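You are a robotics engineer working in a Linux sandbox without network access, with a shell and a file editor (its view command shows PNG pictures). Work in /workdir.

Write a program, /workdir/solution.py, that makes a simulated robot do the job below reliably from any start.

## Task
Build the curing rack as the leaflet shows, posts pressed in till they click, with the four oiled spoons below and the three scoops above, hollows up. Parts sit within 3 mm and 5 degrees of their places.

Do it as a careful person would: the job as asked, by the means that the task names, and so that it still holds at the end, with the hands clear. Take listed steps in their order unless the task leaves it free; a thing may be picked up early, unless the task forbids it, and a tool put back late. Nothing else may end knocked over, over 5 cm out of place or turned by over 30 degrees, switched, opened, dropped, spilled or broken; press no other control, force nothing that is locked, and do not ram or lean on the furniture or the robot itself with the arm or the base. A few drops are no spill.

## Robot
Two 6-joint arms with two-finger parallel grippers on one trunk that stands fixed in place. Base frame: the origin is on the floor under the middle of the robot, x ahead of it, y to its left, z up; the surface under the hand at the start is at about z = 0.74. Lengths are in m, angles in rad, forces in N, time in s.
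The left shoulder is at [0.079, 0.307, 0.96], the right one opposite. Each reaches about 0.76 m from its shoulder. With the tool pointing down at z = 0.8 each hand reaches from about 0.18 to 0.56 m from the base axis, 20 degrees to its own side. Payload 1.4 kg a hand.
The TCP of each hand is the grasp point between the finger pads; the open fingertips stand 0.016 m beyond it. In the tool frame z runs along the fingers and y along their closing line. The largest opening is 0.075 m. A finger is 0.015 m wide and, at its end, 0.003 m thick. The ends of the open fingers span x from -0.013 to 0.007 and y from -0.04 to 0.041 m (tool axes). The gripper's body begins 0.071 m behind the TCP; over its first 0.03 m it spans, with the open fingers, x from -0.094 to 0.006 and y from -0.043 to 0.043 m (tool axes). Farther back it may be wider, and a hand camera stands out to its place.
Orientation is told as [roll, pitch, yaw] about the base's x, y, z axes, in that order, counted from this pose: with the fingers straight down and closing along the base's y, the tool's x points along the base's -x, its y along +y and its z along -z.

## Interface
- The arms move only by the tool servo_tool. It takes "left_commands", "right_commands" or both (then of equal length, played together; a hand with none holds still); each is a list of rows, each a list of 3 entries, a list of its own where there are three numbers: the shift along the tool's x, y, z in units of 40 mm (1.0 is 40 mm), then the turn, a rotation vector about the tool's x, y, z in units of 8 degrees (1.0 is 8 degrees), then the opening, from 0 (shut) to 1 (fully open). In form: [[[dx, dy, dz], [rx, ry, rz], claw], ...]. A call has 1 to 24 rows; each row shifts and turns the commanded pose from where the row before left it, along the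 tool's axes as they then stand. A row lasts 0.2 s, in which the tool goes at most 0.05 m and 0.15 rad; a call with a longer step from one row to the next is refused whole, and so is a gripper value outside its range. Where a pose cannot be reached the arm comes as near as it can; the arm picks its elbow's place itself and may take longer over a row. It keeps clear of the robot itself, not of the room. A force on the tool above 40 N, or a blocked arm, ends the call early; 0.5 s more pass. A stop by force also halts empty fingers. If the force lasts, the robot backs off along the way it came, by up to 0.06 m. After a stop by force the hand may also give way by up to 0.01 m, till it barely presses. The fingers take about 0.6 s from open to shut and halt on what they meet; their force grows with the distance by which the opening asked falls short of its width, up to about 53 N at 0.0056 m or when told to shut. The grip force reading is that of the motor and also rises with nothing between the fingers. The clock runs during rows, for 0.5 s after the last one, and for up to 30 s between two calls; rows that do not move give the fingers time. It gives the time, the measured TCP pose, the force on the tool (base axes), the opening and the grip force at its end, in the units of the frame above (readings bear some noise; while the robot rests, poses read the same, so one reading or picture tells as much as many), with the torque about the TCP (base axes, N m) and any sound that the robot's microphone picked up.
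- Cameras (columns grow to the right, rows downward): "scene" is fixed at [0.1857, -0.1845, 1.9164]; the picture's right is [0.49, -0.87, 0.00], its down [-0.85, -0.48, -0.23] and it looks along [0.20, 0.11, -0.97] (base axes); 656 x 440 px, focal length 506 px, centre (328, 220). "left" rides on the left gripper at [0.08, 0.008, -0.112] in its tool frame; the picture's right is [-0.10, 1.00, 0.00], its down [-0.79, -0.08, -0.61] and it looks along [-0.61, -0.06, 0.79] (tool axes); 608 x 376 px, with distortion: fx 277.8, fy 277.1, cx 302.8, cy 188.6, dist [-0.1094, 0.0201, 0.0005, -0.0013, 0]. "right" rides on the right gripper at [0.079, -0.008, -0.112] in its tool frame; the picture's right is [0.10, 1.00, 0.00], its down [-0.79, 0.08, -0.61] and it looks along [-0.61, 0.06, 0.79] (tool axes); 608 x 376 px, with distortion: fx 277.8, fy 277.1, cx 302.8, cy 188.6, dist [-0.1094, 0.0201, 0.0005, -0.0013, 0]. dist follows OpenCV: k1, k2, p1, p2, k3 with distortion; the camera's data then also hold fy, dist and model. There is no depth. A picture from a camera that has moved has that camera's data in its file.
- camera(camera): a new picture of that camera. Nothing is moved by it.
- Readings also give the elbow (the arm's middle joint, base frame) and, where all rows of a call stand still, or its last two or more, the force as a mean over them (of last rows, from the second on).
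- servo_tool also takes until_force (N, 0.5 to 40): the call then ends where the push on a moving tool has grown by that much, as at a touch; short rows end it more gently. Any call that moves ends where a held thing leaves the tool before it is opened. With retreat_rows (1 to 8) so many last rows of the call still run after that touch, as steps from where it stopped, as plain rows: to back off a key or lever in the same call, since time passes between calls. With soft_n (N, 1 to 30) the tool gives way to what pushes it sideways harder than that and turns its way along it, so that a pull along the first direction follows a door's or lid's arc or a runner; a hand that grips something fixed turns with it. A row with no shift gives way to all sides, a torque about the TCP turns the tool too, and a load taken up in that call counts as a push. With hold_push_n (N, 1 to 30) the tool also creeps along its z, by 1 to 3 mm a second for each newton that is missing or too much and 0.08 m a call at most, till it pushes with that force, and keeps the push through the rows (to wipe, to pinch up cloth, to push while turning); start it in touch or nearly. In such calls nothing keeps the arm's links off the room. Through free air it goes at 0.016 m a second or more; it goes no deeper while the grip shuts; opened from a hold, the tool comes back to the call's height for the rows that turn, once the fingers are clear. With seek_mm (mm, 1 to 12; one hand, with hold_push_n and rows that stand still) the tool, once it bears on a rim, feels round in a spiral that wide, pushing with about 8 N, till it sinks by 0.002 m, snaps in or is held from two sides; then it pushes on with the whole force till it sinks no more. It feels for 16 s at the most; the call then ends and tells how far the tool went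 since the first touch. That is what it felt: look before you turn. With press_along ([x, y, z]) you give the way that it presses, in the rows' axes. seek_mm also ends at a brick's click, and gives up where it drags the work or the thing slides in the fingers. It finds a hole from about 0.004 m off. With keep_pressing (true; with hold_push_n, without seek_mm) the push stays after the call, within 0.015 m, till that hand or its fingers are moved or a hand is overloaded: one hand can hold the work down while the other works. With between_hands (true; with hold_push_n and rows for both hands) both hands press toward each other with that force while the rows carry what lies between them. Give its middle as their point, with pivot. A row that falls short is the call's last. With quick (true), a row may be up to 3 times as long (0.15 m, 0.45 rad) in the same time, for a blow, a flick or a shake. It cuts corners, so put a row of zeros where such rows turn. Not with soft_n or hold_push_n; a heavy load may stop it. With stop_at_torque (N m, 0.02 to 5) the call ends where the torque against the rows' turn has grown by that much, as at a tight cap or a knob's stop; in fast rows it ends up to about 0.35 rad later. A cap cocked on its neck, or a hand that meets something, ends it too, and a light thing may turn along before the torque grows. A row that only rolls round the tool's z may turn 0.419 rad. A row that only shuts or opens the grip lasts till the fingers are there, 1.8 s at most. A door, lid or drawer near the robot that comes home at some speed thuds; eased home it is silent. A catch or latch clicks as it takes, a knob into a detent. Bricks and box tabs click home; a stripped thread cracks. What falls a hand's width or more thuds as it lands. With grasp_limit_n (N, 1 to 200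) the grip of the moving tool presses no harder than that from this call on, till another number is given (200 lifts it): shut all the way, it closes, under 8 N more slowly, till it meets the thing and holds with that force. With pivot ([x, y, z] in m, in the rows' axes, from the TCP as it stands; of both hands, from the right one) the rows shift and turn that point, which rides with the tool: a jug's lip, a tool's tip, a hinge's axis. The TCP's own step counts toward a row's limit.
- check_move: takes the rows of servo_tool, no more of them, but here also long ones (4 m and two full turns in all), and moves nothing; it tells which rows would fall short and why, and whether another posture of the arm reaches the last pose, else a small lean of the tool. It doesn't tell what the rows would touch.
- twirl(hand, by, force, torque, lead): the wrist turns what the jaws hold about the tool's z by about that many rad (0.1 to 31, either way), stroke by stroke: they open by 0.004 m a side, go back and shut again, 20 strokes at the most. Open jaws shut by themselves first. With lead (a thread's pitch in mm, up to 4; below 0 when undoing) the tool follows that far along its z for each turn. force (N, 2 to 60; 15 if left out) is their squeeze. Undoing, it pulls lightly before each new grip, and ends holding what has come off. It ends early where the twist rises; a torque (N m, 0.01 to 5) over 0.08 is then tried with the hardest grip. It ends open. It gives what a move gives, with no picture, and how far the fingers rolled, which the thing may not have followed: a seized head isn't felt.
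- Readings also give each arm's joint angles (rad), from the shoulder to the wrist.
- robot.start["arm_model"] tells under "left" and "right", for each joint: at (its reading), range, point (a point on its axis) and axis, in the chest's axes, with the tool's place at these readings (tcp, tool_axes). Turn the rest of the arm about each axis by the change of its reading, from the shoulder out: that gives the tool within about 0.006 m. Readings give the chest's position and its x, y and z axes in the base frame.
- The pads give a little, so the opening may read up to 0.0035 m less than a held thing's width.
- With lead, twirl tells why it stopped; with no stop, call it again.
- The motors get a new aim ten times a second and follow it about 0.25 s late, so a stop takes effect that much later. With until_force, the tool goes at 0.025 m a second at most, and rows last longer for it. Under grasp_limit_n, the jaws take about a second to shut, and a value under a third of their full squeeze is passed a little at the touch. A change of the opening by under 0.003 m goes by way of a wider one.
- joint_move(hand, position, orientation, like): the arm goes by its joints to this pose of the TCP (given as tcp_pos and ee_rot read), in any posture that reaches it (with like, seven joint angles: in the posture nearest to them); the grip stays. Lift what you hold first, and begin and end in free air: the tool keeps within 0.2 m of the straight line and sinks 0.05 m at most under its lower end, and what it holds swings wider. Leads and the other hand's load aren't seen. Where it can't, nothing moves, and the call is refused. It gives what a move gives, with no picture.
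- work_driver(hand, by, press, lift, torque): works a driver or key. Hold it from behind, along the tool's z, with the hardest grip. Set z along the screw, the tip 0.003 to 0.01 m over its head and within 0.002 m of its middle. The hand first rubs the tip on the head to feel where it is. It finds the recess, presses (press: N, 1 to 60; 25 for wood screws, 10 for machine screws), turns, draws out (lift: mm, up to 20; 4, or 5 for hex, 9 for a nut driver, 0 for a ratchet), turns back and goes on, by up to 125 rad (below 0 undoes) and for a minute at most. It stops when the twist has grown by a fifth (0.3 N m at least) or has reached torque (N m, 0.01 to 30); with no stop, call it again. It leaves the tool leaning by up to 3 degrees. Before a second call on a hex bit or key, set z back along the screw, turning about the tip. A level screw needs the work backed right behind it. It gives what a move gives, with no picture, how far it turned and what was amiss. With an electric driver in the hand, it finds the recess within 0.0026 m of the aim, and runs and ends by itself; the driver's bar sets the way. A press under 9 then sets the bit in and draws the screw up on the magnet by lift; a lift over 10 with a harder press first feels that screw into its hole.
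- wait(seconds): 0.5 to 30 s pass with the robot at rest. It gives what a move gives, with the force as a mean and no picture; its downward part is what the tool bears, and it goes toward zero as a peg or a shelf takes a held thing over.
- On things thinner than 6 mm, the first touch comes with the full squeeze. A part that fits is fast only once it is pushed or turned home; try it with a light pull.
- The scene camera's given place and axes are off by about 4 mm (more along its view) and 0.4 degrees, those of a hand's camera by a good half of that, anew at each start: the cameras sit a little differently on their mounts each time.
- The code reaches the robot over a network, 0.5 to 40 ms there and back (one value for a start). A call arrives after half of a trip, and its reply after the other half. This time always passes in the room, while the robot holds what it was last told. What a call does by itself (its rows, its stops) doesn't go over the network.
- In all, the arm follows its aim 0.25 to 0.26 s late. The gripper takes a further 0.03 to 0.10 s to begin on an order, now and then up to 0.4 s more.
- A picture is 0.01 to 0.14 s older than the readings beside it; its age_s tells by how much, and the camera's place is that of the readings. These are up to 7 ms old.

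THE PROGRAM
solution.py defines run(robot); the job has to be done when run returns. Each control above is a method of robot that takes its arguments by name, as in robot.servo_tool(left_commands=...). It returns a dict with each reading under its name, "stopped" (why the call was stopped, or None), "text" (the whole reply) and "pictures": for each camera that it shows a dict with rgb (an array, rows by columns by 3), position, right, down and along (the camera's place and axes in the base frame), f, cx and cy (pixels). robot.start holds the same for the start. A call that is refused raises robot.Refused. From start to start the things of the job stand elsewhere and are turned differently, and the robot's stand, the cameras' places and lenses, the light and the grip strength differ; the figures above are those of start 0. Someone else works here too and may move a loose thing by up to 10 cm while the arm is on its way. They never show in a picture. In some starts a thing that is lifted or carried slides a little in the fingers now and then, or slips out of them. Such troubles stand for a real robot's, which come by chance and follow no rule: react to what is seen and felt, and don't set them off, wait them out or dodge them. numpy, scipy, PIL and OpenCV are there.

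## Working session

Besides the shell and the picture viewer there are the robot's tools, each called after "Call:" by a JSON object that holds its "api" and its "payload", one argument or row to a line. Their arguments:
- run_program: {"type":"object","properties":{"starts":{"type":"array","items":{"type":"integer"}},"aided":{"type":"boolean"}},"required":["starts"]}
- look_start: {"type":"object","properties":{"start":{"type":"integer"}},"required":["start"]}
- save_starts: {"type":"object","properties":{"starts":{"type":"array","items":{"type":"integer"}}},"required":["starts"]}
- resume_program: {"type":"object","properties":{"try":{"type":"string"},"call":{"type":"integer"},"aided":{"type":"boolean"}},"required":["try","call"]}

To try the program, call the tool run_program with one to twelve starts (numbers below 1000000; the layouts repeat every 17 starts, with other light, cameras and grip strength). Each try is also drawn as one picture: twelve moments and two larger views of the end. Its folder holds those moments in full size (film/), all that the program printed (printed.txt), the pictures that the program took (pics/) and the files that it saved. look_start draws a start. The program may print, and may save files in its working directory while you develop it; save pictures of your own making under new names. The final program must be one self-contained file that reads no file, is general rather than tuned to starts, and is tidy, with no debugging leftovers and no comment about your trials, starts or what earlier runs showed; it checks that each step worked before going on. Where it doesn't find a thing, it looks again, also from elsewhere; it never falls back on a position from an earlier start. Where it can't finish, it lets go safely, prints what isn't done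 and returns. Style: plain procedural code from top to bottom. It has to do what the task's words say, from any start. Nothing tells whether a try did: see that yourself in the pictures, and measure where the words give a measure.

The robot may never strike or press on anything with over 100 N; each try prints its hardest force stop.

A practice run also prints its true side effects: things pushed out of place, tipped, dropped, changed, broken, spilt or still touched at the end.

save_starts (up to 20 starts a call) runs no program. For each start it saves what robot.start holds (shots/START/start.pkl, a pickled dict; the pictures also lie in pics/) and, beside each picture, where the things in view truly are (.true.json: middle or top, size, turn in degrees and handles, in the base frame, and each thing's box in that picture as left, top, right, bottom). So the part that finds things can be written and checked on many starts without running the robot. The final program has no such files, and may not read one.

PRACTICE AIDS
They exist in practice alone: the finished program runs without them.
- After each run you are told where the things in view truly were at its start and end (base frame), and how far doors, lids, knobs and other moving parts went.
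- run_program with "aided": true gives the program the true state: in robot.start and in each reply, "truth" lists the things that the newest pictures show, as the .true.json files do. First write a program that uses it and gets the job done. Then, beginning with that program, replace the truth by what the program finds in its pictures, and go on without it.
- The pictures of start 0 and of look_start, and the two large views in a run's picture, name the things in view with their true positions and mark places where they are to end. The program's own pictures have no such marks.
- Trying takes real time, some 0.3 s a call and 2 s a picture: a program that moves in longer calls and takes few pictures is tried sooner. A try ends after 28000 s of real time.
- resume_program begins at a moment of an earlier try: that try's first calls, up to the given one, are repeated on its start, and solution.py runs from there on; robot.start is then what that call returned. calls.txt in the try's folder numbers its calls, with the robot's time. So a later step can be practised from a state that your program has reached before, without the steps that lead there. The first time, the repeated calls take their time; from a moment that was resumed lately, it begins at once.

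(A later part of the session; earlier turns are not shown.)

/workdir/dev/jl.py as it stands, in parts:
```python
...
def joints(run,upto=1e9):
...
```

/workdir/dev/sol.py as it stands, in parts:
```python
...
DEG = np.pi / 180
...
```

```bash
cd /workdir/dev && python3 - <<'EOF'
from jl import *
J=joints('011_start1'); k=[i for i,o in enumerate(J) if o['rows']>6]
print(k)
for s in k[1:]:
  for i,o in enumerate(J[s:s+97]):
    c=(o['c1']-J[s]['c1'])/DEG; q=(o['q1']-J[s]['c1'])/DEG
    if s==k[1] or i>28 and i%2: print(i,'c %5.2f %5.2f %5.2f'%tuple(c[1:4]),' q %5.2f %5.2f %5.2f'%tuple(q[1:4]),' lag %5.2f %5.2f %5.2f'%tuple((c-q)[1:4]),'F %.0f %.0f'%(o['F'][0],o['F'][2]))
EOF
```

```text
[0, 1, 98]
0 c  0.00  0.00  0.00  q -0.44  0.44  0.20  lag  0.44 -0.44 -0.20 F -12 -4
1 c  0.00  0.00  0.00  q -0.38  0.33  0.25  lag  0.38 -0.33 -0.25 F -11 -4
2 c  0.00  0.00  0.00  q -0.38  0.33  0.25  lag  0.38 -0.33 -0.25 F -11 -4
3 c  0.00  0.00  0.00  q -0.38  0.33  0.25  lag  0.38 -0.33 -0.25 F -10 -4
4 c  0.00  0.00  0.00  q -0.32  0.23  0.29  lag  0.32 -0.23 -0.29 F -9 -4
5 c -0.16  0.29 -0.13  q -0.32  0.23  0.29  lag  0.17  0.05 -0.42 F -9 -3
6 c -0.31  0.57 -0.26  q -0.32  0.23  0.29  lag  0.01  0.33 -0.54 F -10 -3
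7 c -0.47  0.85 -0.38  q -0.27  0.14  0.33  lag -0.19  0.71 -0.71 F -9 -3
8 c -0.62  1.12 -0.51  q -0.26  0.12  0.34  lag -0.35  1.00 -0.84 F -8 -2
9 c -0.77  1.40 -0.63  q -0.52  0.99  0.12  lag -0.25  0.40 -0.75 F 9 4
10 c -0.92  1.67 -0.75  q -0.46  1.00  0.11  lag -0.46  0.67 -0.87 F 8 2
11 c -1.06  1.94 -0.87  q -0.72  1.58 -0.20  lag -0.34  0.36 -0.67 F 10 4
12 c -1.21  2.20 -0.99  q -0.58  1.30 -0.00  lag -0.63  0.90 -0.99 F 9 4
13 c -1.36  2.47 -1.11  q -0.37  0.74  0.18  lag -0.98  1.73 -1.29 F -4 -4
14 c -1.50  2.73 -1.23  q -0.93  2.09 -0.33  lag -0.57  0.64 -0.89 F 13 4
15 c -1.64  2.98 -1.34  q -0.81  1.85 -0.21  lag -0.83  1.14 -1.13 F 13 4
16 c -1.78  3.24 -1.45  q -1.03  2.13 -0.27  lag -0.75  1.11 -1.19 F 12 4
17 c -1.64  2.98 -1.34  q -1.09  2.23 -0.32  lag -0.55  0.75 -1.03 F 12 4
18 c -1.50  2.73 -1.23  q -1.02  2.13 -0.28  lag -0.48  0.60 -0.94 F 8 2
19 c -1.36  2.46 -1.11  q -0.81  1.36 -0.13  lag -0.55  1.10 -0.98 F -7 -4
20 c -1.21  2.20 -0.99  q -0.76  1.28 -0.09  lag -0.45  0.93 -0.90 F -7 -4
21 c -1.06  1.94 -0.87  q -0.73  1.20 -0.05  lag -0.33  0.73 -0.83 F -6 -4
22 c -0.92  1.67 -0.75  q -0.69  0.88 -0.05  lag -0.23  0.79 -0.70 F -11 -5
23 c -0.77  1.40 -0.63  q -0.64  0.78 -0.01  lag -0.13  0.62 -0.62 F -10 -4
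24 c -0.62  1.13 -0.51  q -0.64  0.78 -0.01  lag  0.02  0.34 -0.50 F -10 -4
25 c -0.47  0.85 -0.39  q -0.33  0.09 -0.02  lag -0.13  0.76 -0.37 F -2 0
26 c -0.31  0.57 -0.26  q -0.29  0.05 -0.03  lag -0.03  0.52 -0.23 F -6 -2
27 c -0.16  0.29 -0.13  q -0.29  0.05 -0.03  lag  0.13  0.24 -0.10 F -7 -3
28 c -0.00  0.01 -0.00  q -0.29  0.05 -0.03  lag  0.28 -0.05  0.02 F -6 -0
29 c -0.18  0.34 -0.24  q -0.30  0.11 -0.07  lag  0.12  0.23 -0.17 F -7 -3
30 c -0.36  0.67 -0.47  q -0.45  0.94 -0.24  lag  0.09 -0.27 -0.24 F -2 -2
31 c -0.54  1.00 -0.70  q -0.38  0.54 -0.13  lag -0.16  0.46 -0.57 F -8 -4
32 c -0.71  1.32 -0.93  q -0.33  0.45 -0.09  lag -0.38  0.88 -0.84 F -8 -4
33 c -0.89  1.64 -1.16  q -0.31  0.39 -0.06  lag -0.57  1.25 -1.10 F -7 -3
34 c -1.06  1.96 -1.38  q -0.39  0.50 -0.09  lag -0.67  1.45 -1.29 F 3 2
35 c -1.23  2.27 -1.60  q -0.76  1.77 -0.81  lag -0.47  0.50 -0.79 F 8 2
36 c -1.39  2.58 -1.82  q -0.72  1.71 -0.80  lag -0.68  0.87 -1.03 F 2 -1
37 c -1.56  2.88 -2.04  q -1.36  3.06 -1.67  lag -0.20 -0.17 -0.37 F 13 4
38 c -1.72  3.18 -2.26  q -1.46  3.23 -1.87  lag -0.27 -0.05 -0.40 F 2 -1
39 c -1.89  3.48 -2.48  q -1.40  3.10 -1.79  lag -0.49  0.38 -0.68 F 3 -1
40 c -2.05  3.78 -2.69  q -1.38  3.05 -1.76  lag -0.66  0.73 -0.93 F 3 -1
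41 c -1.89  3.48 -2.48  q -1.37  3.00 -1.72  lag -0.52  0.48 -0.75 F 3 -1
42 c -1.72  3.18 -2.26  q -1.37  3.00 -1.72  lag -0.36  0.18 -0.54 F 2 -1
43 c -1.56  2.88 -2.04  q -1.29  2.74 -1.60  lag -0.27  0.15 -0.44 F -2 -3
44 c -1.39  2.58 -1.82  q -1.22  2.60 -1.53  lag -0.17 -0.03 -0.30 F -2 -3
45 c -1.23  2.27 -1.60  q -1.20  2.54 -1.48  lag -0.03 -0.27 -0.12 F -0 -3
46 c -1.06  1.96 -1.38  q -1.33  2.87 -1.63  lag  0.28 -0.91  0.24 F 4 -0
47 c -0.89  1.64 -1.16  q -0.88  1.17 -1.35  lag -0.01  0.48  0.20 F -12 -4
48 c -0.71  1.32 -0.93  q -0.56  0.55 -0.94  lag -0.16  0.77  0.01 F -13 -4
49 c -0.54  1.00 -0.70  q -0.81  1.02 -1.28  lag  0.27 -0.02  0.57 F -11 -4
50 c -0.36  0.67 -0.47  q -0.76  0.93 -1.24  lag  0.40 -0.26  0.76 F -11 -4
51 c -0.18  0.34 -0.24  q -0.20 -0.23 -0.35  lag  0.02  0.57  0.11 F -6 -2
52 c -0.00  0.01 -0.00  q -0.46  0.35 -0.62  lag  0.46 -0.35  0.61 F -4 0
53 c -0.14  0.46 -0.31  q -0.49  0.94 -0.60  lag  0.34 -0.48  0.28 F 4 2
54 c -0.28  0.89 -0.61  q -0.43  1.04 -0.59  lag  0.16 -0.15 -0.03 F 4 2
55 c -0.40  1.31 -0.91  q -0.45  1.10 -0.62  lag  0.05  0.22 -0.29 F 4 3
56 c -0.53  1.73 -1.20  q -0.54  1.59 -0.74  lag  0.01  0.14 -0.45 F 5 4
57 c -0.65  2.13 -1.48  q -0.55  1.99 -1.02  lag -0.09  0.14 -0.47 F 7 3
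58 c -0.76  2.52 -1.77  q -0.48  1.95 -1.05  lag -0.28  0.57 -0.72 F 6 4
59 c -0.87  2.91 -2.04  q -0.68  2.59 -1.48  lag -0.18  0.32 -0.56 F 7 3
60 c -0.97  3.29 -2.32  q -0.57  2.80 -1.57  lag -0.40  0.49 -0.75 F 11 4
61 c -1.08  3.67 -2.59  q -0.59  2.86 -1.73  lag -0.49  0.81 -0.86 F 9 3
62 c -1.18  4.03 -2.86  q -0.93  4.04 -2.39  lag -0.24 -0.00 -0.47 F 13 3
63 c -1.27  4.39 -3.12  q -0.91  4.00 -2.44  lag -0.36  0.39 -0.69 F 9 3
64 c -1.36  4.75 -3.38  q -1.05  4.52 -2.81  lag -0.31  0.23 -0.58 F 12 3
65 c -1.45  5.10 -3.64  q -0.96  4.34 -2.73  lag -0.50  0.76 -0.91 F 11 2
66 c -1.54  5.44 -3.90  q -1.34  5.38 -3.21  lag -0.20  0.06 -0.69 F 13 4
67 c -1.46  5.10 -3.64  q -1.39  5.47 -3.37  lag -0.07 -0.37 -0.28 F 12 3
68 c -1.37  4.75 -3.39  q -1.44  5.27 -3.52  lag  0.07 -0.52  0.14 F -2 -3
69 c -1.27  4.39 -3.12  q -1.44  5.27 -3.52  lag  0.17 -0.88  0.40 F -1 -3
70 c -1.17  4.03 -2.86  q -1.14  3.92 -3.15  lag -0.03  0.11  0.30 F -6 -4
71 c -1.07  3.65 -2.58  q -1.29  4.17 -3.25  lag  0.23 -0.52  0.67 F 0 -1
72 c -0.96  3.26 -2.31  q -1.05  3.07 -2.68  lag  0.09  0.20  0.37 F -11 -4
73 c -0.84  2.87 -2.03  q -0.94  2.85 -2.40  lag  0.10  0.02  0.38 F -10 -5
74 c -0.73  2.47 -1.74  q -0.88  2.57 -2.19  lag  0.15 -0.10  0.45 F -9 -4
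75 c -0.61  2.06 -1.45  q -0.90  2.38 -1.97  lag  0.29 -0.32  0.52 F -9 -4
76 c -0.49  1.65 -1.16  q -0.98  2.50 -2.01  lag  0.50 -0.85  0.85 F -8 -4
77 c -0.36  1.23 -0.87  q -0.56  1.09 -1.31  lag  0.20  0.14  0.44 F -11 -4
78 c -0.22  0.79 -0.57  q -0.59  1.16 -1.24  lag  0.37 -0.37  0.67 F -11 -5
79 c -0.09  0.35 -0.27  q -0.63  1.20 -1.18  lag  0.54 -0.85  0.91 F -10 -4
80 c  0.06 -0.10  0.04  q -0.53  0.83 -0.79  lag  0.59 -0.93  0.83 F -9 -4
81 c -1.17  4.02 -2.85  q -0.97  3.64 -1.95  lag -0.19  0.38 -0.90 F 7 3
82 c -1.17  4.02 -2.85  q -1.05  3.76 -2.29  lag -0.12  0.26 -0.56 F 7 3
83 c -2.03  7.43 -5.40  q -1.48  6.82 -4.51  lag -0.54  0.61 -0.89 F 12 4
84 c -2.03  7.43 -5.40  q -1.56  6.94 -4.67  lag -0.47  0.49 -0.74 F 12 4
85 c -1.19  4.06 -2.87  q -1.43  4.76 -3.93  lag  0.24 -0.70  1.07 F -6 -3
86 c -1.19  4.06 -2.87  q -1.30  4.41 -3.37  lag  0.11 -0.35  0.50 F -5 -3
87 c  0.02 -0.03  0.01  q -0.68  0.93 -1.03  lag  0.70 -0.96  1.04 F -12 -4
88 c  0.02 -0.03  0.01  q -0.64  0.89 -0.86  lag  0.66 -0.92  0.87 F -12 -5
89 c -1.21  4.09 -2.88  q -1.00  3.79 -2.19  lag -0.21  0.30 -0.69 F 8 3
90 c -1.21  4.09 -2.88  q -1.22  4.37 -2.61  lag  0.01 -0.27 -0.27 F 10 3
91 c -2.06  7.48 -5.43  q -1.89  7.69 -4.97  lag -0.16 -0.21 -0.45 F 13 4
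92 c -2.06  7.48 -5.43  q -1.98  7.88 -5.19  lag -0.07 -0.40 -0.24 F 13 3
93 c -1.22  4.11 -2.89  q -1.66  4.94 -4.06  lag  0.44 -0.83  1.17 F -8 -4
94 c -1.22  4.11 -2.89  q -1.64  4.81 -3.67  lag  0.42 -0.70  0.77 F -9 -4
95 c -0.00  0.01 -0.01  q -0.12 -0.17 -0.37  lag  0.12  0.18  0.37 F -11 -4
96 c -0.00  0.01 -0.01  q -0.21 -0.02 -0.38  lag  0.20  0.03  0.38 F -11 -4
29 c -0.08  0.12 -0.12  q -0.27 -0.02 -0.07  lag  0.18  0.14 -0.05 F -7 -5
31 c -0.25  0.35 -0.34  q -0.29  0.01 -0.08  lag  0.04  0.34 -0.26 F 2 3
33 c -0.42  0.58 -0.56  q -0.32  0.07 -0.12  lag -0.10  0.51 -0.45 F 1 2
35 c -0.59  0.82 -0.79  q -0.46  0.82 -0.38  lag -0.13 -0.01 -0.41 F 8 2
37 c -0.75  1.05 -1.01  q -0.46  0.88 -0.56  lag -0.29  0.16 -0.46 F 8 2
39 c -0.92  1.28 -1.24  q -0.46  0.88 -0.56  lag -0.46  0.39 -0.68 F 7 2
41 c -0.92  1.28 -1.24  q -0.81  1.31 -1.09  lag -0.11 -0.03 -0.14 F 7 1
43 c -0.75  1.05 -1.01  q -0.82  1.39 -1.06  lag  0.06 -0.35  0.04 F 7 3
45 c -0.59  0.82 -0.79  q -0.81  0.98 -1.10  lag  0.22 -0.16  0.31 F -8 -3
47 c -0.42  0.58 -0.56  q -0.80  0.85 -0.98  lag  0.38 -0.26  0.42 F -7 -3
49 c -0.25  0.35 -0.34  q -0.75  0.76 -0.94  lag  0.50 -0.40  0.60 F -8 -3
51 c -0.08  0.12 -0.12  q -0.73  0.72 -0.93  lag  0.64 -0.60  0.81 F -7 -2
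53 c -0.02  0.21 -0.19  q -0.73  0.72 -0.93  lag  0.71 -0.51  0.73 F -6 -2
55 c -0.05  0.62 -0.57  q -0.58  0.58 -0.77  lag  0.53  0.04  0.19 F 0 1
57 c -0.08  1.03 -0.95  q -0.46  1.15 -0.88  lag  0.38 -0.12 -0.07 F 2 2
59 c -0.10  1.42 -1.32  q -0.45  1.55 -1.00  lag  0.35 -0.12 -0.33 F 3 4
61 c -0.12  1.81 -1.70  q -0.42  1.91 -1.39  lag  0.30 -0.10 -0.30 F 2 3
63 c -0.13  2.20 -2.07  q -0.46  2.42 -1.86  lag  0.33 -0.22 -0.20 F 3 3
65 c -0.15  2.58 -2.44  q -0.47  2.96 -2.16  lag  0.33 -0.38 -0.28 F 6 3
67 c -0.15  2.58 -2.43  q -0.46  3.09 -2.42  lag  0.31 -0.51 -0.02 F -3 -3
69 c -0.13  2.20 -2.07  q -0.44  2.57 -2.44  lag  0.30 -0.37  0.37 F -5 -4
71 c -0.12  1.81 -1.69  q -0.46  2.34 -2.36  lag  0.35 -0.53  0.66 F -4 -3
73 c -0.09  1.41 -1.32  q -0.35  1.66 -1.79  lag  0.26 -0.25  0.47 F -6 -2
75 c -0.07  1.01 -0.95  q -0.36  1.45 -1.56  lag  0.30 -0.44  0.62 F -6 -3
77 c -0.04  0.61 -0.57  q -0.37  1.00 -1.33  lag  0.33 -0.39  0.76 F -7 -4
79 c -0.01  0.20 -0.19  q -0.48  0.64 -0.87  lag  0.47 -0.44  0.68 F -1 -0
81 c -0.13  2.01 -1.88  q -0.37  2.20 -1.39  lag  0.24 -0.20 -0.49 F 5 3
83 c -0.17  3.88 -3.72  q -0.41  4.06 -3.33  lag  0.24 -0.18 -0.38 F 2 2
85 c -0.13  2.01 -1.88  q -0.45  2.77 -2.92  lag  0.32 -0.76  1.03 F -4 -3
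87 c -0.01  0.01 -0.01  q -0.41  0.68 -0.74  lag  0.41 -0.67  0.74 F -5 -2
89 c -0.13  2.02 -1.88  q -0.40  2.23 -1.33  lag  0.27 -0.21 -0.55 F 5 2
91 c -0.17  3.89 -3.72  q -0.39  3.78 -3.24  lag  0.22  0.11 -0.48 F 1 3
93 c -0.13  2.01 -1.88  q -0.42  2.55 -2.72  lag  0.29 -0.54  0.84 F -5 -2
95 c -0.00  0.01 -0.00  q -0.41  0.43 -0.62  lag  0.40 -0.43  0.62 F -6 -3
```

```bash
cd /workdir; ls; wc -l src/* dev/*; cat build.sh
```

```text
build.sh
dev
pics
runs
shots
solution.py
src
start0
v
     155 src/10_head.py
     136 src/20_shapes.py
     179 src/30_estimate.py
     279 src/40_fit.py
     397 src/50_find.py
     313 src/55_plan.py
     205 src/60_move.py
     160 src/70_watch.py
     240 src/80_handle.py
      74 src/90_run.py
     264 dev/40_old.txt
    1084 dev/D_005_start1.pkl
    1142 dev/D_005_start10.pkl
    1178 dev/D_005_start18.pkl
    1096 dev/D_005_start3.pkl
    4180 dev/J.pkl
       0 dev/__pycache__
      62 dev/armfit.py
      34 dev/bench.py
      78 dev/bf.pkl
      77 dev/bfit.py
      28 dev/cst.py
      14 dev/dbg.py
      97 dev/dv.py
       4 dev/ed.py
      20 dev/exp1.py
      38 dev/ffit.py
    7175 dev/g_005_start1.pkl
    7831 dev/g_005_start10.pkl
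    7176 dev/g_005_start18.pkl
    6976 dev/g_005_start3.pkl
      32 dev/gauge.py
      12 dev/geo.py
     100 dev/hook.py
     105 dev/hook_x.py
      25 dev/jl.py
      31 dev/kin.py
      21 dev/lag.py
      39 dev/lib0.py
       4 dev/lk.py
      12 dev/m2.py
      10 dev/m3.py
      49 dev/mock.py
      13 dev/mont.py
       9 dev/o.txt
       8 dev/o1.txt
      23 dev/ortho.py
      20 dev/ov.py
       9 dev/plot.py
      23 dev/prep.py
    1349 dev/prof
      49 dev/sfit.py
      73 dev/sfm.py
    7185 dev/sfm_005_start1.pkl
    7808 dev/sfm_005_start10.pkl
    7187 dev/sfm_005_start18.pkl
    6964 dev/sfm_005_start3.pkl
    2138 dev/sol.py
      21 dev/spfit.py
    1775 dev/st_006_start34.pkl
    1803 dev/st_006_start35.pkl
    1889 dev/st_006_start36.pkl
    1888 dev/st_006_start37.pkl
    1867 dev/st_006_start38.pkl
    1903 dev/st_006_start39.pkl
    1868 dev/st_006_start40.pkl
    2044 dev/st_006_start41.pkl
    1882 dev/st_006_start42.pkl
    1715 dev/st_007_start43.pkl
    1845 dev/st_007_start44.pkl
    1829 dev/st_007_start45.pkl
    1925 dev/st_007_start46.pkl
    1837 dev/st_007_start47.pkl
    1873 dev/st_007_start48.pkl
    1985 dev/st_007_start49.pkl
    1829 dev/st_007_start50.pkl
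       9 dev/t.py
      16 dev/t1.py
      16 dev/t10.py
      17 dev/t11.py
       8 dev/t12.py
      21 dev/t13.py
       5 dev/t14.py
      15 dev/t15.py
      19 dev/t2.py
      12 dev/t3.py
      16 dev/t4.py
      20 dev/t5.py
      21 dev/t6.py
      16 dev/t7.py
      18 dev/t8.py
      19 dev/t9.py
       9 dev/tfind.py
      24 dev/tplan.py
      14 dev/tr.py
  106063 total
#!/bin/sh
# final: ./build.sh ; development: ./build.sh hook.py
cd /workdir; cat src/[0-9]*.py > dev/sol.py; cp dev/sol.py solution.py; [ -n "$1" ] && cat dev/$1 >> solution.py; truewc: dev/__pycache__: Is a directory
```

```bash
cd /workdir; cat src/10_head* src/20_shapes*
```

```text
"""Builds the curing rack: posts, spoon combs, spoons, spacers, scoop combs, scoops.

Lengths are in mm and the table top is z = 0. The outlines of the known parts are fitted to
the pictures of the hand cameras. One Gaussian estimate holds the poses of all things together
with the errors of both arms, so every picture also calibrates the arm that took it. Each part
is carried to its place with a grasp that is planned against this estimate; where no single
grasp will do, the part is put down on the way and gripped anew, also by the other hand.
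"""
import cv2
import numpy as np
from scipy.linalg import block_diag
from scipy.ndimage import distance_transform_edt
from scipy.optimize import linear_sum_assignment
from scipy.spatial import ConvexHull
from scipy.spatial.transform import Rotation

DEG = np.pi / 180
TABLE_HEIGHT = 740.0
SIDE = {"left": 1, "right": -1}
OTHER = {"left": "right", "right": "left"}


# ---------------------------------------------------------------- poses

def turn(axis, angle):
    """Poses (one for each angle) turned about the x, y or z axis."""
    angle = np.asarray(angle, float)
    result = np.tile(np.eye(4), angle.shape + (1, 1))
    i, j = (axis + 1) % 3, (axis + 2) % 3
    result[..., i, i] = result[..., j, j] = np.cos(angle)
    result[..., j, i] = np.sin(angle)
    result[..., i, j] = -np.sin(angle)
    return result


def shift(x=0.0, y=0.0, z=0.0):
    offset = np.stack(np.broadcast_arrays(x, y, z), -1)
    result = np.tile(np.eye(4), offset.shape[:-1] + (1, 1))
    result[..., :3, 3] = offset
    return result


def inverse(pose):
    result = pose.copy()
    result[..., :3, :3] = np.swapaxes(pose[..., :3, :3], -1, -2)
    result[..., :3, 3:] = -result[..., :3, :3] @ pose[..., :3, 3:]
    return result


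def apply(pose, points):
    return points @ np.swapaxes(pose[..., :3, :3], -1, -2) + pose[..., None, :3, 3]


def motion(twist):
    """The pose for a shift and a rotation vector."""
    result = shift(*twist[:3])
    result[:3, :3] = cv2.Rodrigues(np.array(twist[3:], float))[0]
    return result


def twist_of(pose):
    return np.r_[pose[:3, 3], Rotation.from_matrix(pose[:3, :3]).as_rotvec()]


def adjoint(pose):
    """Expresses small motions of the frame at pose in the frame that pose is given in."""
    result = np.zeros((6, 6))
    result[:3, :3] = result[3:, 3:] = pose[:3, :3]
    x, y, z = pose[:3, 3]
    result[:3, 3:] = np.array([[0, -z, y], [z, 0, -x], [-y, x, 0]]) @ pose[:3, :3]
    return result


def length(vectors):
    return np.sqrt(np.einsum("...i,...i", vectors, vectors))


def unit(vectors):
    return vectors / (length(vectors)[..., None] + 1e-12)


def grid(*axes):
    """All combinations of the values, as one array for each axis."""
    return [a.ravel() for a in np.meshgrid(*axes, indexing="ij")]


def aim(x, y, z, yaw=0.0, tilt=0.0):
    """A tool pose: fingers down, leant forward by tilt and then turned by yaw (degrees)."""
    return shift(x, y, z) @ turn(2, yaw * DEG) @ turn(1, np.pi - tilt * DEG)


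# ---------------------------------------------------------------- the arms

JOINT_AXES = (2, 1, 1, 1, 0, 2)
LINKS = shift(*np.array([[20, 0, 0], [0, 0, 264], [-60, 0, 245], [0, 0, 74], [0, 0, 0],
                         [44, 0, 166.3]]).T)
JOINT_LOW = np.array([-2.583, -1.535, 0.45, -1.535, -1.535, -2.059])
JOINT_HIGH = np.array([2.583, 2.059, 3.054, 1.535, 1.535, 2.059])
LINK_WEIGHTS = 9.81 * np.array([0.15, 1.47, 0.98, 0.46, 0.35, 0.75])
LINK_CENTRES = np.array([[0, 0, 0], [0, 0, 130], [-50, 0, 120], [0, 0, 50], [0, 0, 20], [0, 0, 60]])
SAG = np.array([0, 0.04, 0.04, 0.33, 0.5, 0]) * DEG
BACKLASH = np.array([0, 0.04, 0, 0.1, 0.07, 0]) * DEG


def joint_frames(base, angles):
    """The frames of the six joints and then of the tool."""
    frames = []
    for i, axis in enumerate(JOINT_AXES):
        frames.append(base @ turn(axis, angles[..., i]))
        base = frames[-1] @ LINKS[i]
    return frames + [base]


def joint_angles(base, tool):
    """The joint angles for tool poses, and how far (rad) they keep inside their ranges."""
    wrist = inverse(base) @ tool @ inverse(LINKS[5])
    swing = np.arctan2(wrist[..., 1, 3], wrist[..., 0, 3])
    wrist = turn(2, -swing) @ wrist
    lean = -np.arcsin(np.clip(wrist[..., 1, 2], -1, 1))
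    pitch = np.arctan2(wrist[..., 0, 2], wrist[..., 2, 2]) % (2 * np.pi)
    rest = turn(0, -lean) @ turn(1, -pitch) @ wrist
    roll = np.arctan2(rest[..., 1, 0], rest[..., 0, 0])
    out = wrist[..., 0, 3] - 20 - 74 * np.sin(pitch)
    up = wrist[..., 2, 3] - 74 * np.cos(pitch)
    upper, fore, crook = 264, np.hypot(60, 245), np.arctan2(60, 245)
    cosine = (out ** 2 + up ** 2 - upper ** 2 - fore ** 2) / (2 * upper * fore)
    bend = np.arccos(np.clip(cosine, -1, 1))
    lift = np.arctan2(out, up) - np.arctan2(fore * np.sin(bend), upper + fore * np.cos(bend))
    angles = np.stack([swing, lift, bend + crook, pitch - lift - bend - crook, lean, roll], -1)
    slack = np.minimum(angles - JOINT_LOW, JOINT_HIGH - angles).min(-1)
    return angles, slack - np.maximum(cosine - 1, 0)


def joint_loads(angles):
    """The torques (N m) with which gravity turns the joints."""
    frames = joint_frames(np.eye(4), angles)
    centres = np.array([apply(f, c[None])[0] for f, c in zip(frames, LINK_CENTRES)])
    torques = np.zeros(6)
    for i, axis in enumerate(JOINT_AXES):
        x, y, _ = LINK_WEIGHTS[i:] @ (centres[i:] - frames[i][:3, 3])
        torques[i] = frames[i][:3, axis] @ [-y, x, 0]
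    return torques / 1000


def droop(angles):
    """How far gravity bends each joint beyond its reading."""
    loads = joint_loads(angles)
    return SAG * loads + BACKLASH * np.tanh(loads / 0.05)


def levers(frames, point):
    """How each joint moves a point that rides on the tool."""
    return np.array([np.cross(f[:3, axis], point - f[:3, 3]) for f, axis in zip(frames, JOINT_AXES)])


# ---------------------------------------------------------------- shapes

TABLE, OAK, BEECH, DOWEL, PALE, HOLLOW, DARK, HOLE, BLACK, PAPER, STEEL, UNSEEN = range(12)


def block(low, high):
    return np.stack(grid(*zip(low, high)), -1).astype(float)


def oval(x, y, z, a, b, count=20):
    angle = np.arange(count) * 2 * np.pi / count
    return np.stack([x + a * np.cos(angle), y + b * np.sin(angle), np.full(count, z)], -1)


def lathe(profile):
    return np.vstack([oval(0, 0, z, r, r, 16) for z, r in profile])


def solid(material, parts, holes=(), lining=HOLE, smooth=False, boxes=None, seams=()):
    """A shape made of convex parts; holes are (x, y, z, a, b) ovals on its level faces."""
    planes, starts, edges = [], [], []
    for corners in parts:
        hull = ConvexHull(corners)
        starts.append(sum(map(len, planes)))
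        planes.append(np.unique(hull.equations.round(5), axis=0))
        face, k = np.nonzero(hull.neighbors > np.arange(len(hull.neighbors))[:, None])
        a = corners[hull.simplices[face, (k + 1) % 3]]
        b = corners[hull.simplices[face, (k + 2) % 3]]
        n, m = hull.equations[face, :3], hull.equations[hull.neighbors[face, k], :3]
        seam = np.isin(a[:, 0], seams) & (a[:, 0] == b[:, 0])
        bend = (n * m).sum(1)
        edges.append(np.c_[a, b, n, m, bend < 0.8][(bend < 0.99999) & ~seam])
    middle = np.vstack(parts)[:, 2].mean()
    for hole in holes:
        rim = oval(*hole, 32)
        normal = np.tile([0, 0, np.sign(hole[2] - middle)], (len(rim), 1))
        edges.append(np.c_[rim, np.roll(rim, 1, 0), normal, normal, np.ones(len(rim))])
    edges = np.vstack(edges)
    along = edges[:, 3:6] - edges[:, :3]
    count = np.ceil(length(along) / 2).astype(int)
    index = np.repeat(np.arange(len(edges)), count)
    share = np.concatenate([(np.arange(n) + 0.5) / n for n in count])
    corners = np.vstack(parts)
    boxes = np.array(boxes or [(p.min(0), p.max(0)) for p in parts], float)
    planes, starts = np.vstack(planes).astype(np.float32), np.array(starts)
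    scatter = np.random.default_rng(0).uniform(corners.min(0), corners.max(0), (800, 3))
    inside = np.maximum.reduceat(scatter @ planes[:, :3].T + planes[:, 3], starts, 1).min(1) < -0.4
    return dict(material=material, lining=lining, smooth=smooth, holes=holes, corners=corners,
                planes=planes, starts=starts, low=corners.min(0), high=corners.max(0),
                parts=parts, boxes=boxes, inside=scatter[inside][:100],
                points=edges[index, :3] + share[:, None] * along[index],
                tangents=unit(along)[index], spans=(length(along) / count)[index],
                normals=edges[index, 6:12].reshape(-1, 2, 3), sharp=edges[index, 12] > 0)


def board_shape():
    rim = np.vstack([oval(x, y, z, 8, 8, 16) for x in (-134, 134) for y in (-67, 67) for z in (0, 18)])
    return solid(OAK, [rim], [(u, v, 18, 5.4, 5.4) for u, v in POST_SPOTS])


def comb_shape(notches, top, bottom):
    feet = [-137.5] + [u + s * bottom for u in notches for s in (-1, 1)] + [137.5]
    crowns = [-137.5] + [u + s * top for u in notches for s in (-1, 1)] + [137.5]
    teeth = [np.array([(x, y, z) for z, ends in ((14, feet), (22, crowns))
                       for x in ends[i:i + 2] for y in (-11, 11)], float)
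             for i in range(0, len(feet), 2)]
    holes = [(u, 0, z, 6.7, 6.7) for u in (-122, 122) for z in (0, 22)]
    return solid(BEECH, [block((-137.5, -11, 0), (137.5, 11, 14))] + teeth, holes,
                 boxes=[((-137.5, -11, 0), (137.5, 11, 22))])


def carved_shape(sections, bowl, hollow, squareness):
    """Handle sections are (x, y, half width, bottom, top), bowl slices (x, y, z, a, b)."""
    circle = oval(0, 0, 0, 1, 1, 16)[:, :2].round(6)
    across, up = (np.sign(circle) * abs(circle) ** squareness).T
    rings = [np.c_[np.full(16, x), y + w * across, (high + low + (high - low) * up) / 2]
             for x, y, w, low, high in sections]
    parts = [np.vstack(rings[:4])] + [np.vstack(pair) for pair in zip(rings[3:], rings[4:])]
    parts.append(np.vstack([oval(*level, 24) for level in bowl]))
    return solid(PALE, parts, [hollow], HOLLOW, True, seams=[s[0] for s in sections[3:]])


def rest_shape(gauge):
    rails = [block((-135, y - 7, 0), (135, y + 7, 13.5)) for y in (-gauge / 2, gauge / 2)]
    ties = [block((x - 7, 7 - gauge / 2, 0), (x + 7, gauge / 2 - 7, 5)) for x in (-125, 125)]
    return solid(DARK, rails + ties)


def finger_shape(levels, side):
    """Levels are (z, front x, back x, inner y, outer y) in the tool's axes, for the shut hand."""
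    slices = [block((front, inner, z), (back, outer, z)) * [1, side, 1]
              for z, front, back, inner, outer in levels]
    return solid(STEEL, [np.vstack(pair) for pair in zip(slices, slices[1:])])


POST_SPOTS = [(-122, 39), (122, 39), (-122, -39), (122, -39)]
SPOON_SPOTS = (-75, -25, 25, 75)
SCOOP_SPOTS = (-66, 0, 66)
BOARD_TOP = 18
POST_LENGTH = 100
POST_SEAT = 5
POST_TRAVEL = 3
HOLDER_FLOOR = 5
FINGER = [(15.4, -4.2, 5.9, 0.1, 2.4), (11.3, -7.4, 6.9, 0, 3), (3.3, -14.8, 6.9, 0, 4.5),
          (-8.7, -25.1, 6.9, 0.45, 6.4), (-22.7, -35.3, 6.9, 1.1, 11.2), (-35.7, -46.1, 6.9, 1.7, 16.9),
          (-48.7, -76, 6.9, 3, 22.3), (-60, -92, 6.9, 3.5, 27)]
SPOON = ([(-86, 0.1, 3, 3.3, 9.1), (-84, 0.1, 6.4, 1.5, 10.4), (-78, -0.1, 8.9, 0.4, 10.2),
          (-50, -1.1, 7.7, 0.4, 10), (-15, -0.7, 6, 1, 9.4), (15, 0.5, 4.3, 1, 11.3),
          (24, 0.8, 7.2, 0.4, 11.9), (36, 1, 14.9, 1.5, 11.9)],
         [(57, 0, 0, 17, 9.9), (56.8, 0, 4, 22.8, 14.7), (57.1, 0.1, 8, 26.5, 18.6), (56.9, 0.3, 12, 28.8, 20.5)],
         (56.5, 0.45, 12, 24.7, 16.6), 0.56)
SCOOP = ([(-56.8, -0.2, 5.6, 2.3, 11.7), (-55, -0.4, 7.6, 0.4, 12.1), (-50, -0.6, 9.5, 0.1, 12),
          (-35, -0.8, 9.2, 0.1, 12.2), (-22, -0.7, 7.9, 0.1, 14.2), (-10, -0.4, 6.7, 0.1, 18.1),
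          (-1, -0.2, 8.4, 0.1, 19.8), (10, 0.1, 17.2, 1, 19.9)],
         [(30, 0, 0, 14, 12.5), (29.6, 0, 6, 20.8, 17), (29.9, 0, 13, 24.8, 21.8), (29.9, 0.2, 20, 27.1, 24.7)],
         (29.7, 0.1, 20, 22.7, 20.1), 0.46)
SHAPES = {
    "board": board_shape(),
    "post": solid(DOWEL, [lathe([(0, 3.7), (1.3, 5), (13, 5)]), lathe([(13, 6), (93, 6), (100, 3)])], smooth=True),
    "spacer": solid(DARK, [lathe([(0, 12), (26, 12)])], [(0, 0, z, 6.7, 6.7) for z in (0, 26)], BLACK, True),
    "spoon bowl comb": comb_shape(SPOON_SPOTS, 22.5, 12.5),
    "spoon handle comb": comb_shape(SPOON_SPOTS, 11.5, 8.5),
    "scoop bowl comb": comb_shape(SCOOP_SPOTS, 22.5, 12.5),
    "scoop handle comb": comb_shape(SCOOP_SPOTS, 13.7, 10.7),
    "spoon": carved_shape(*SPOON),
    "scoop": carved_shape(*SCOOP),
    "spoon rest": rest_shape(107),
    "scoop rest": rest_shape(71),
    "holder": solid(DARK, [block((-100, -20, 0), (100, 20, 18))]),
    "leaflet": solid(PAPER, [block((-210, 0, -1), (210, 300, 0))], boxes=[((-215, -5, -150), (215, 305, 2))]),
    "finger+": finger_shape(FINGER, 1),
    "finger-": finger_shape(FINGER, -1),
    "palm": solid(UNSEEN, [block((-95, -70, -100), (9, 70, -57))], boxes=[((-95, -50, -260), (105, 50, -57))]),
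}
```

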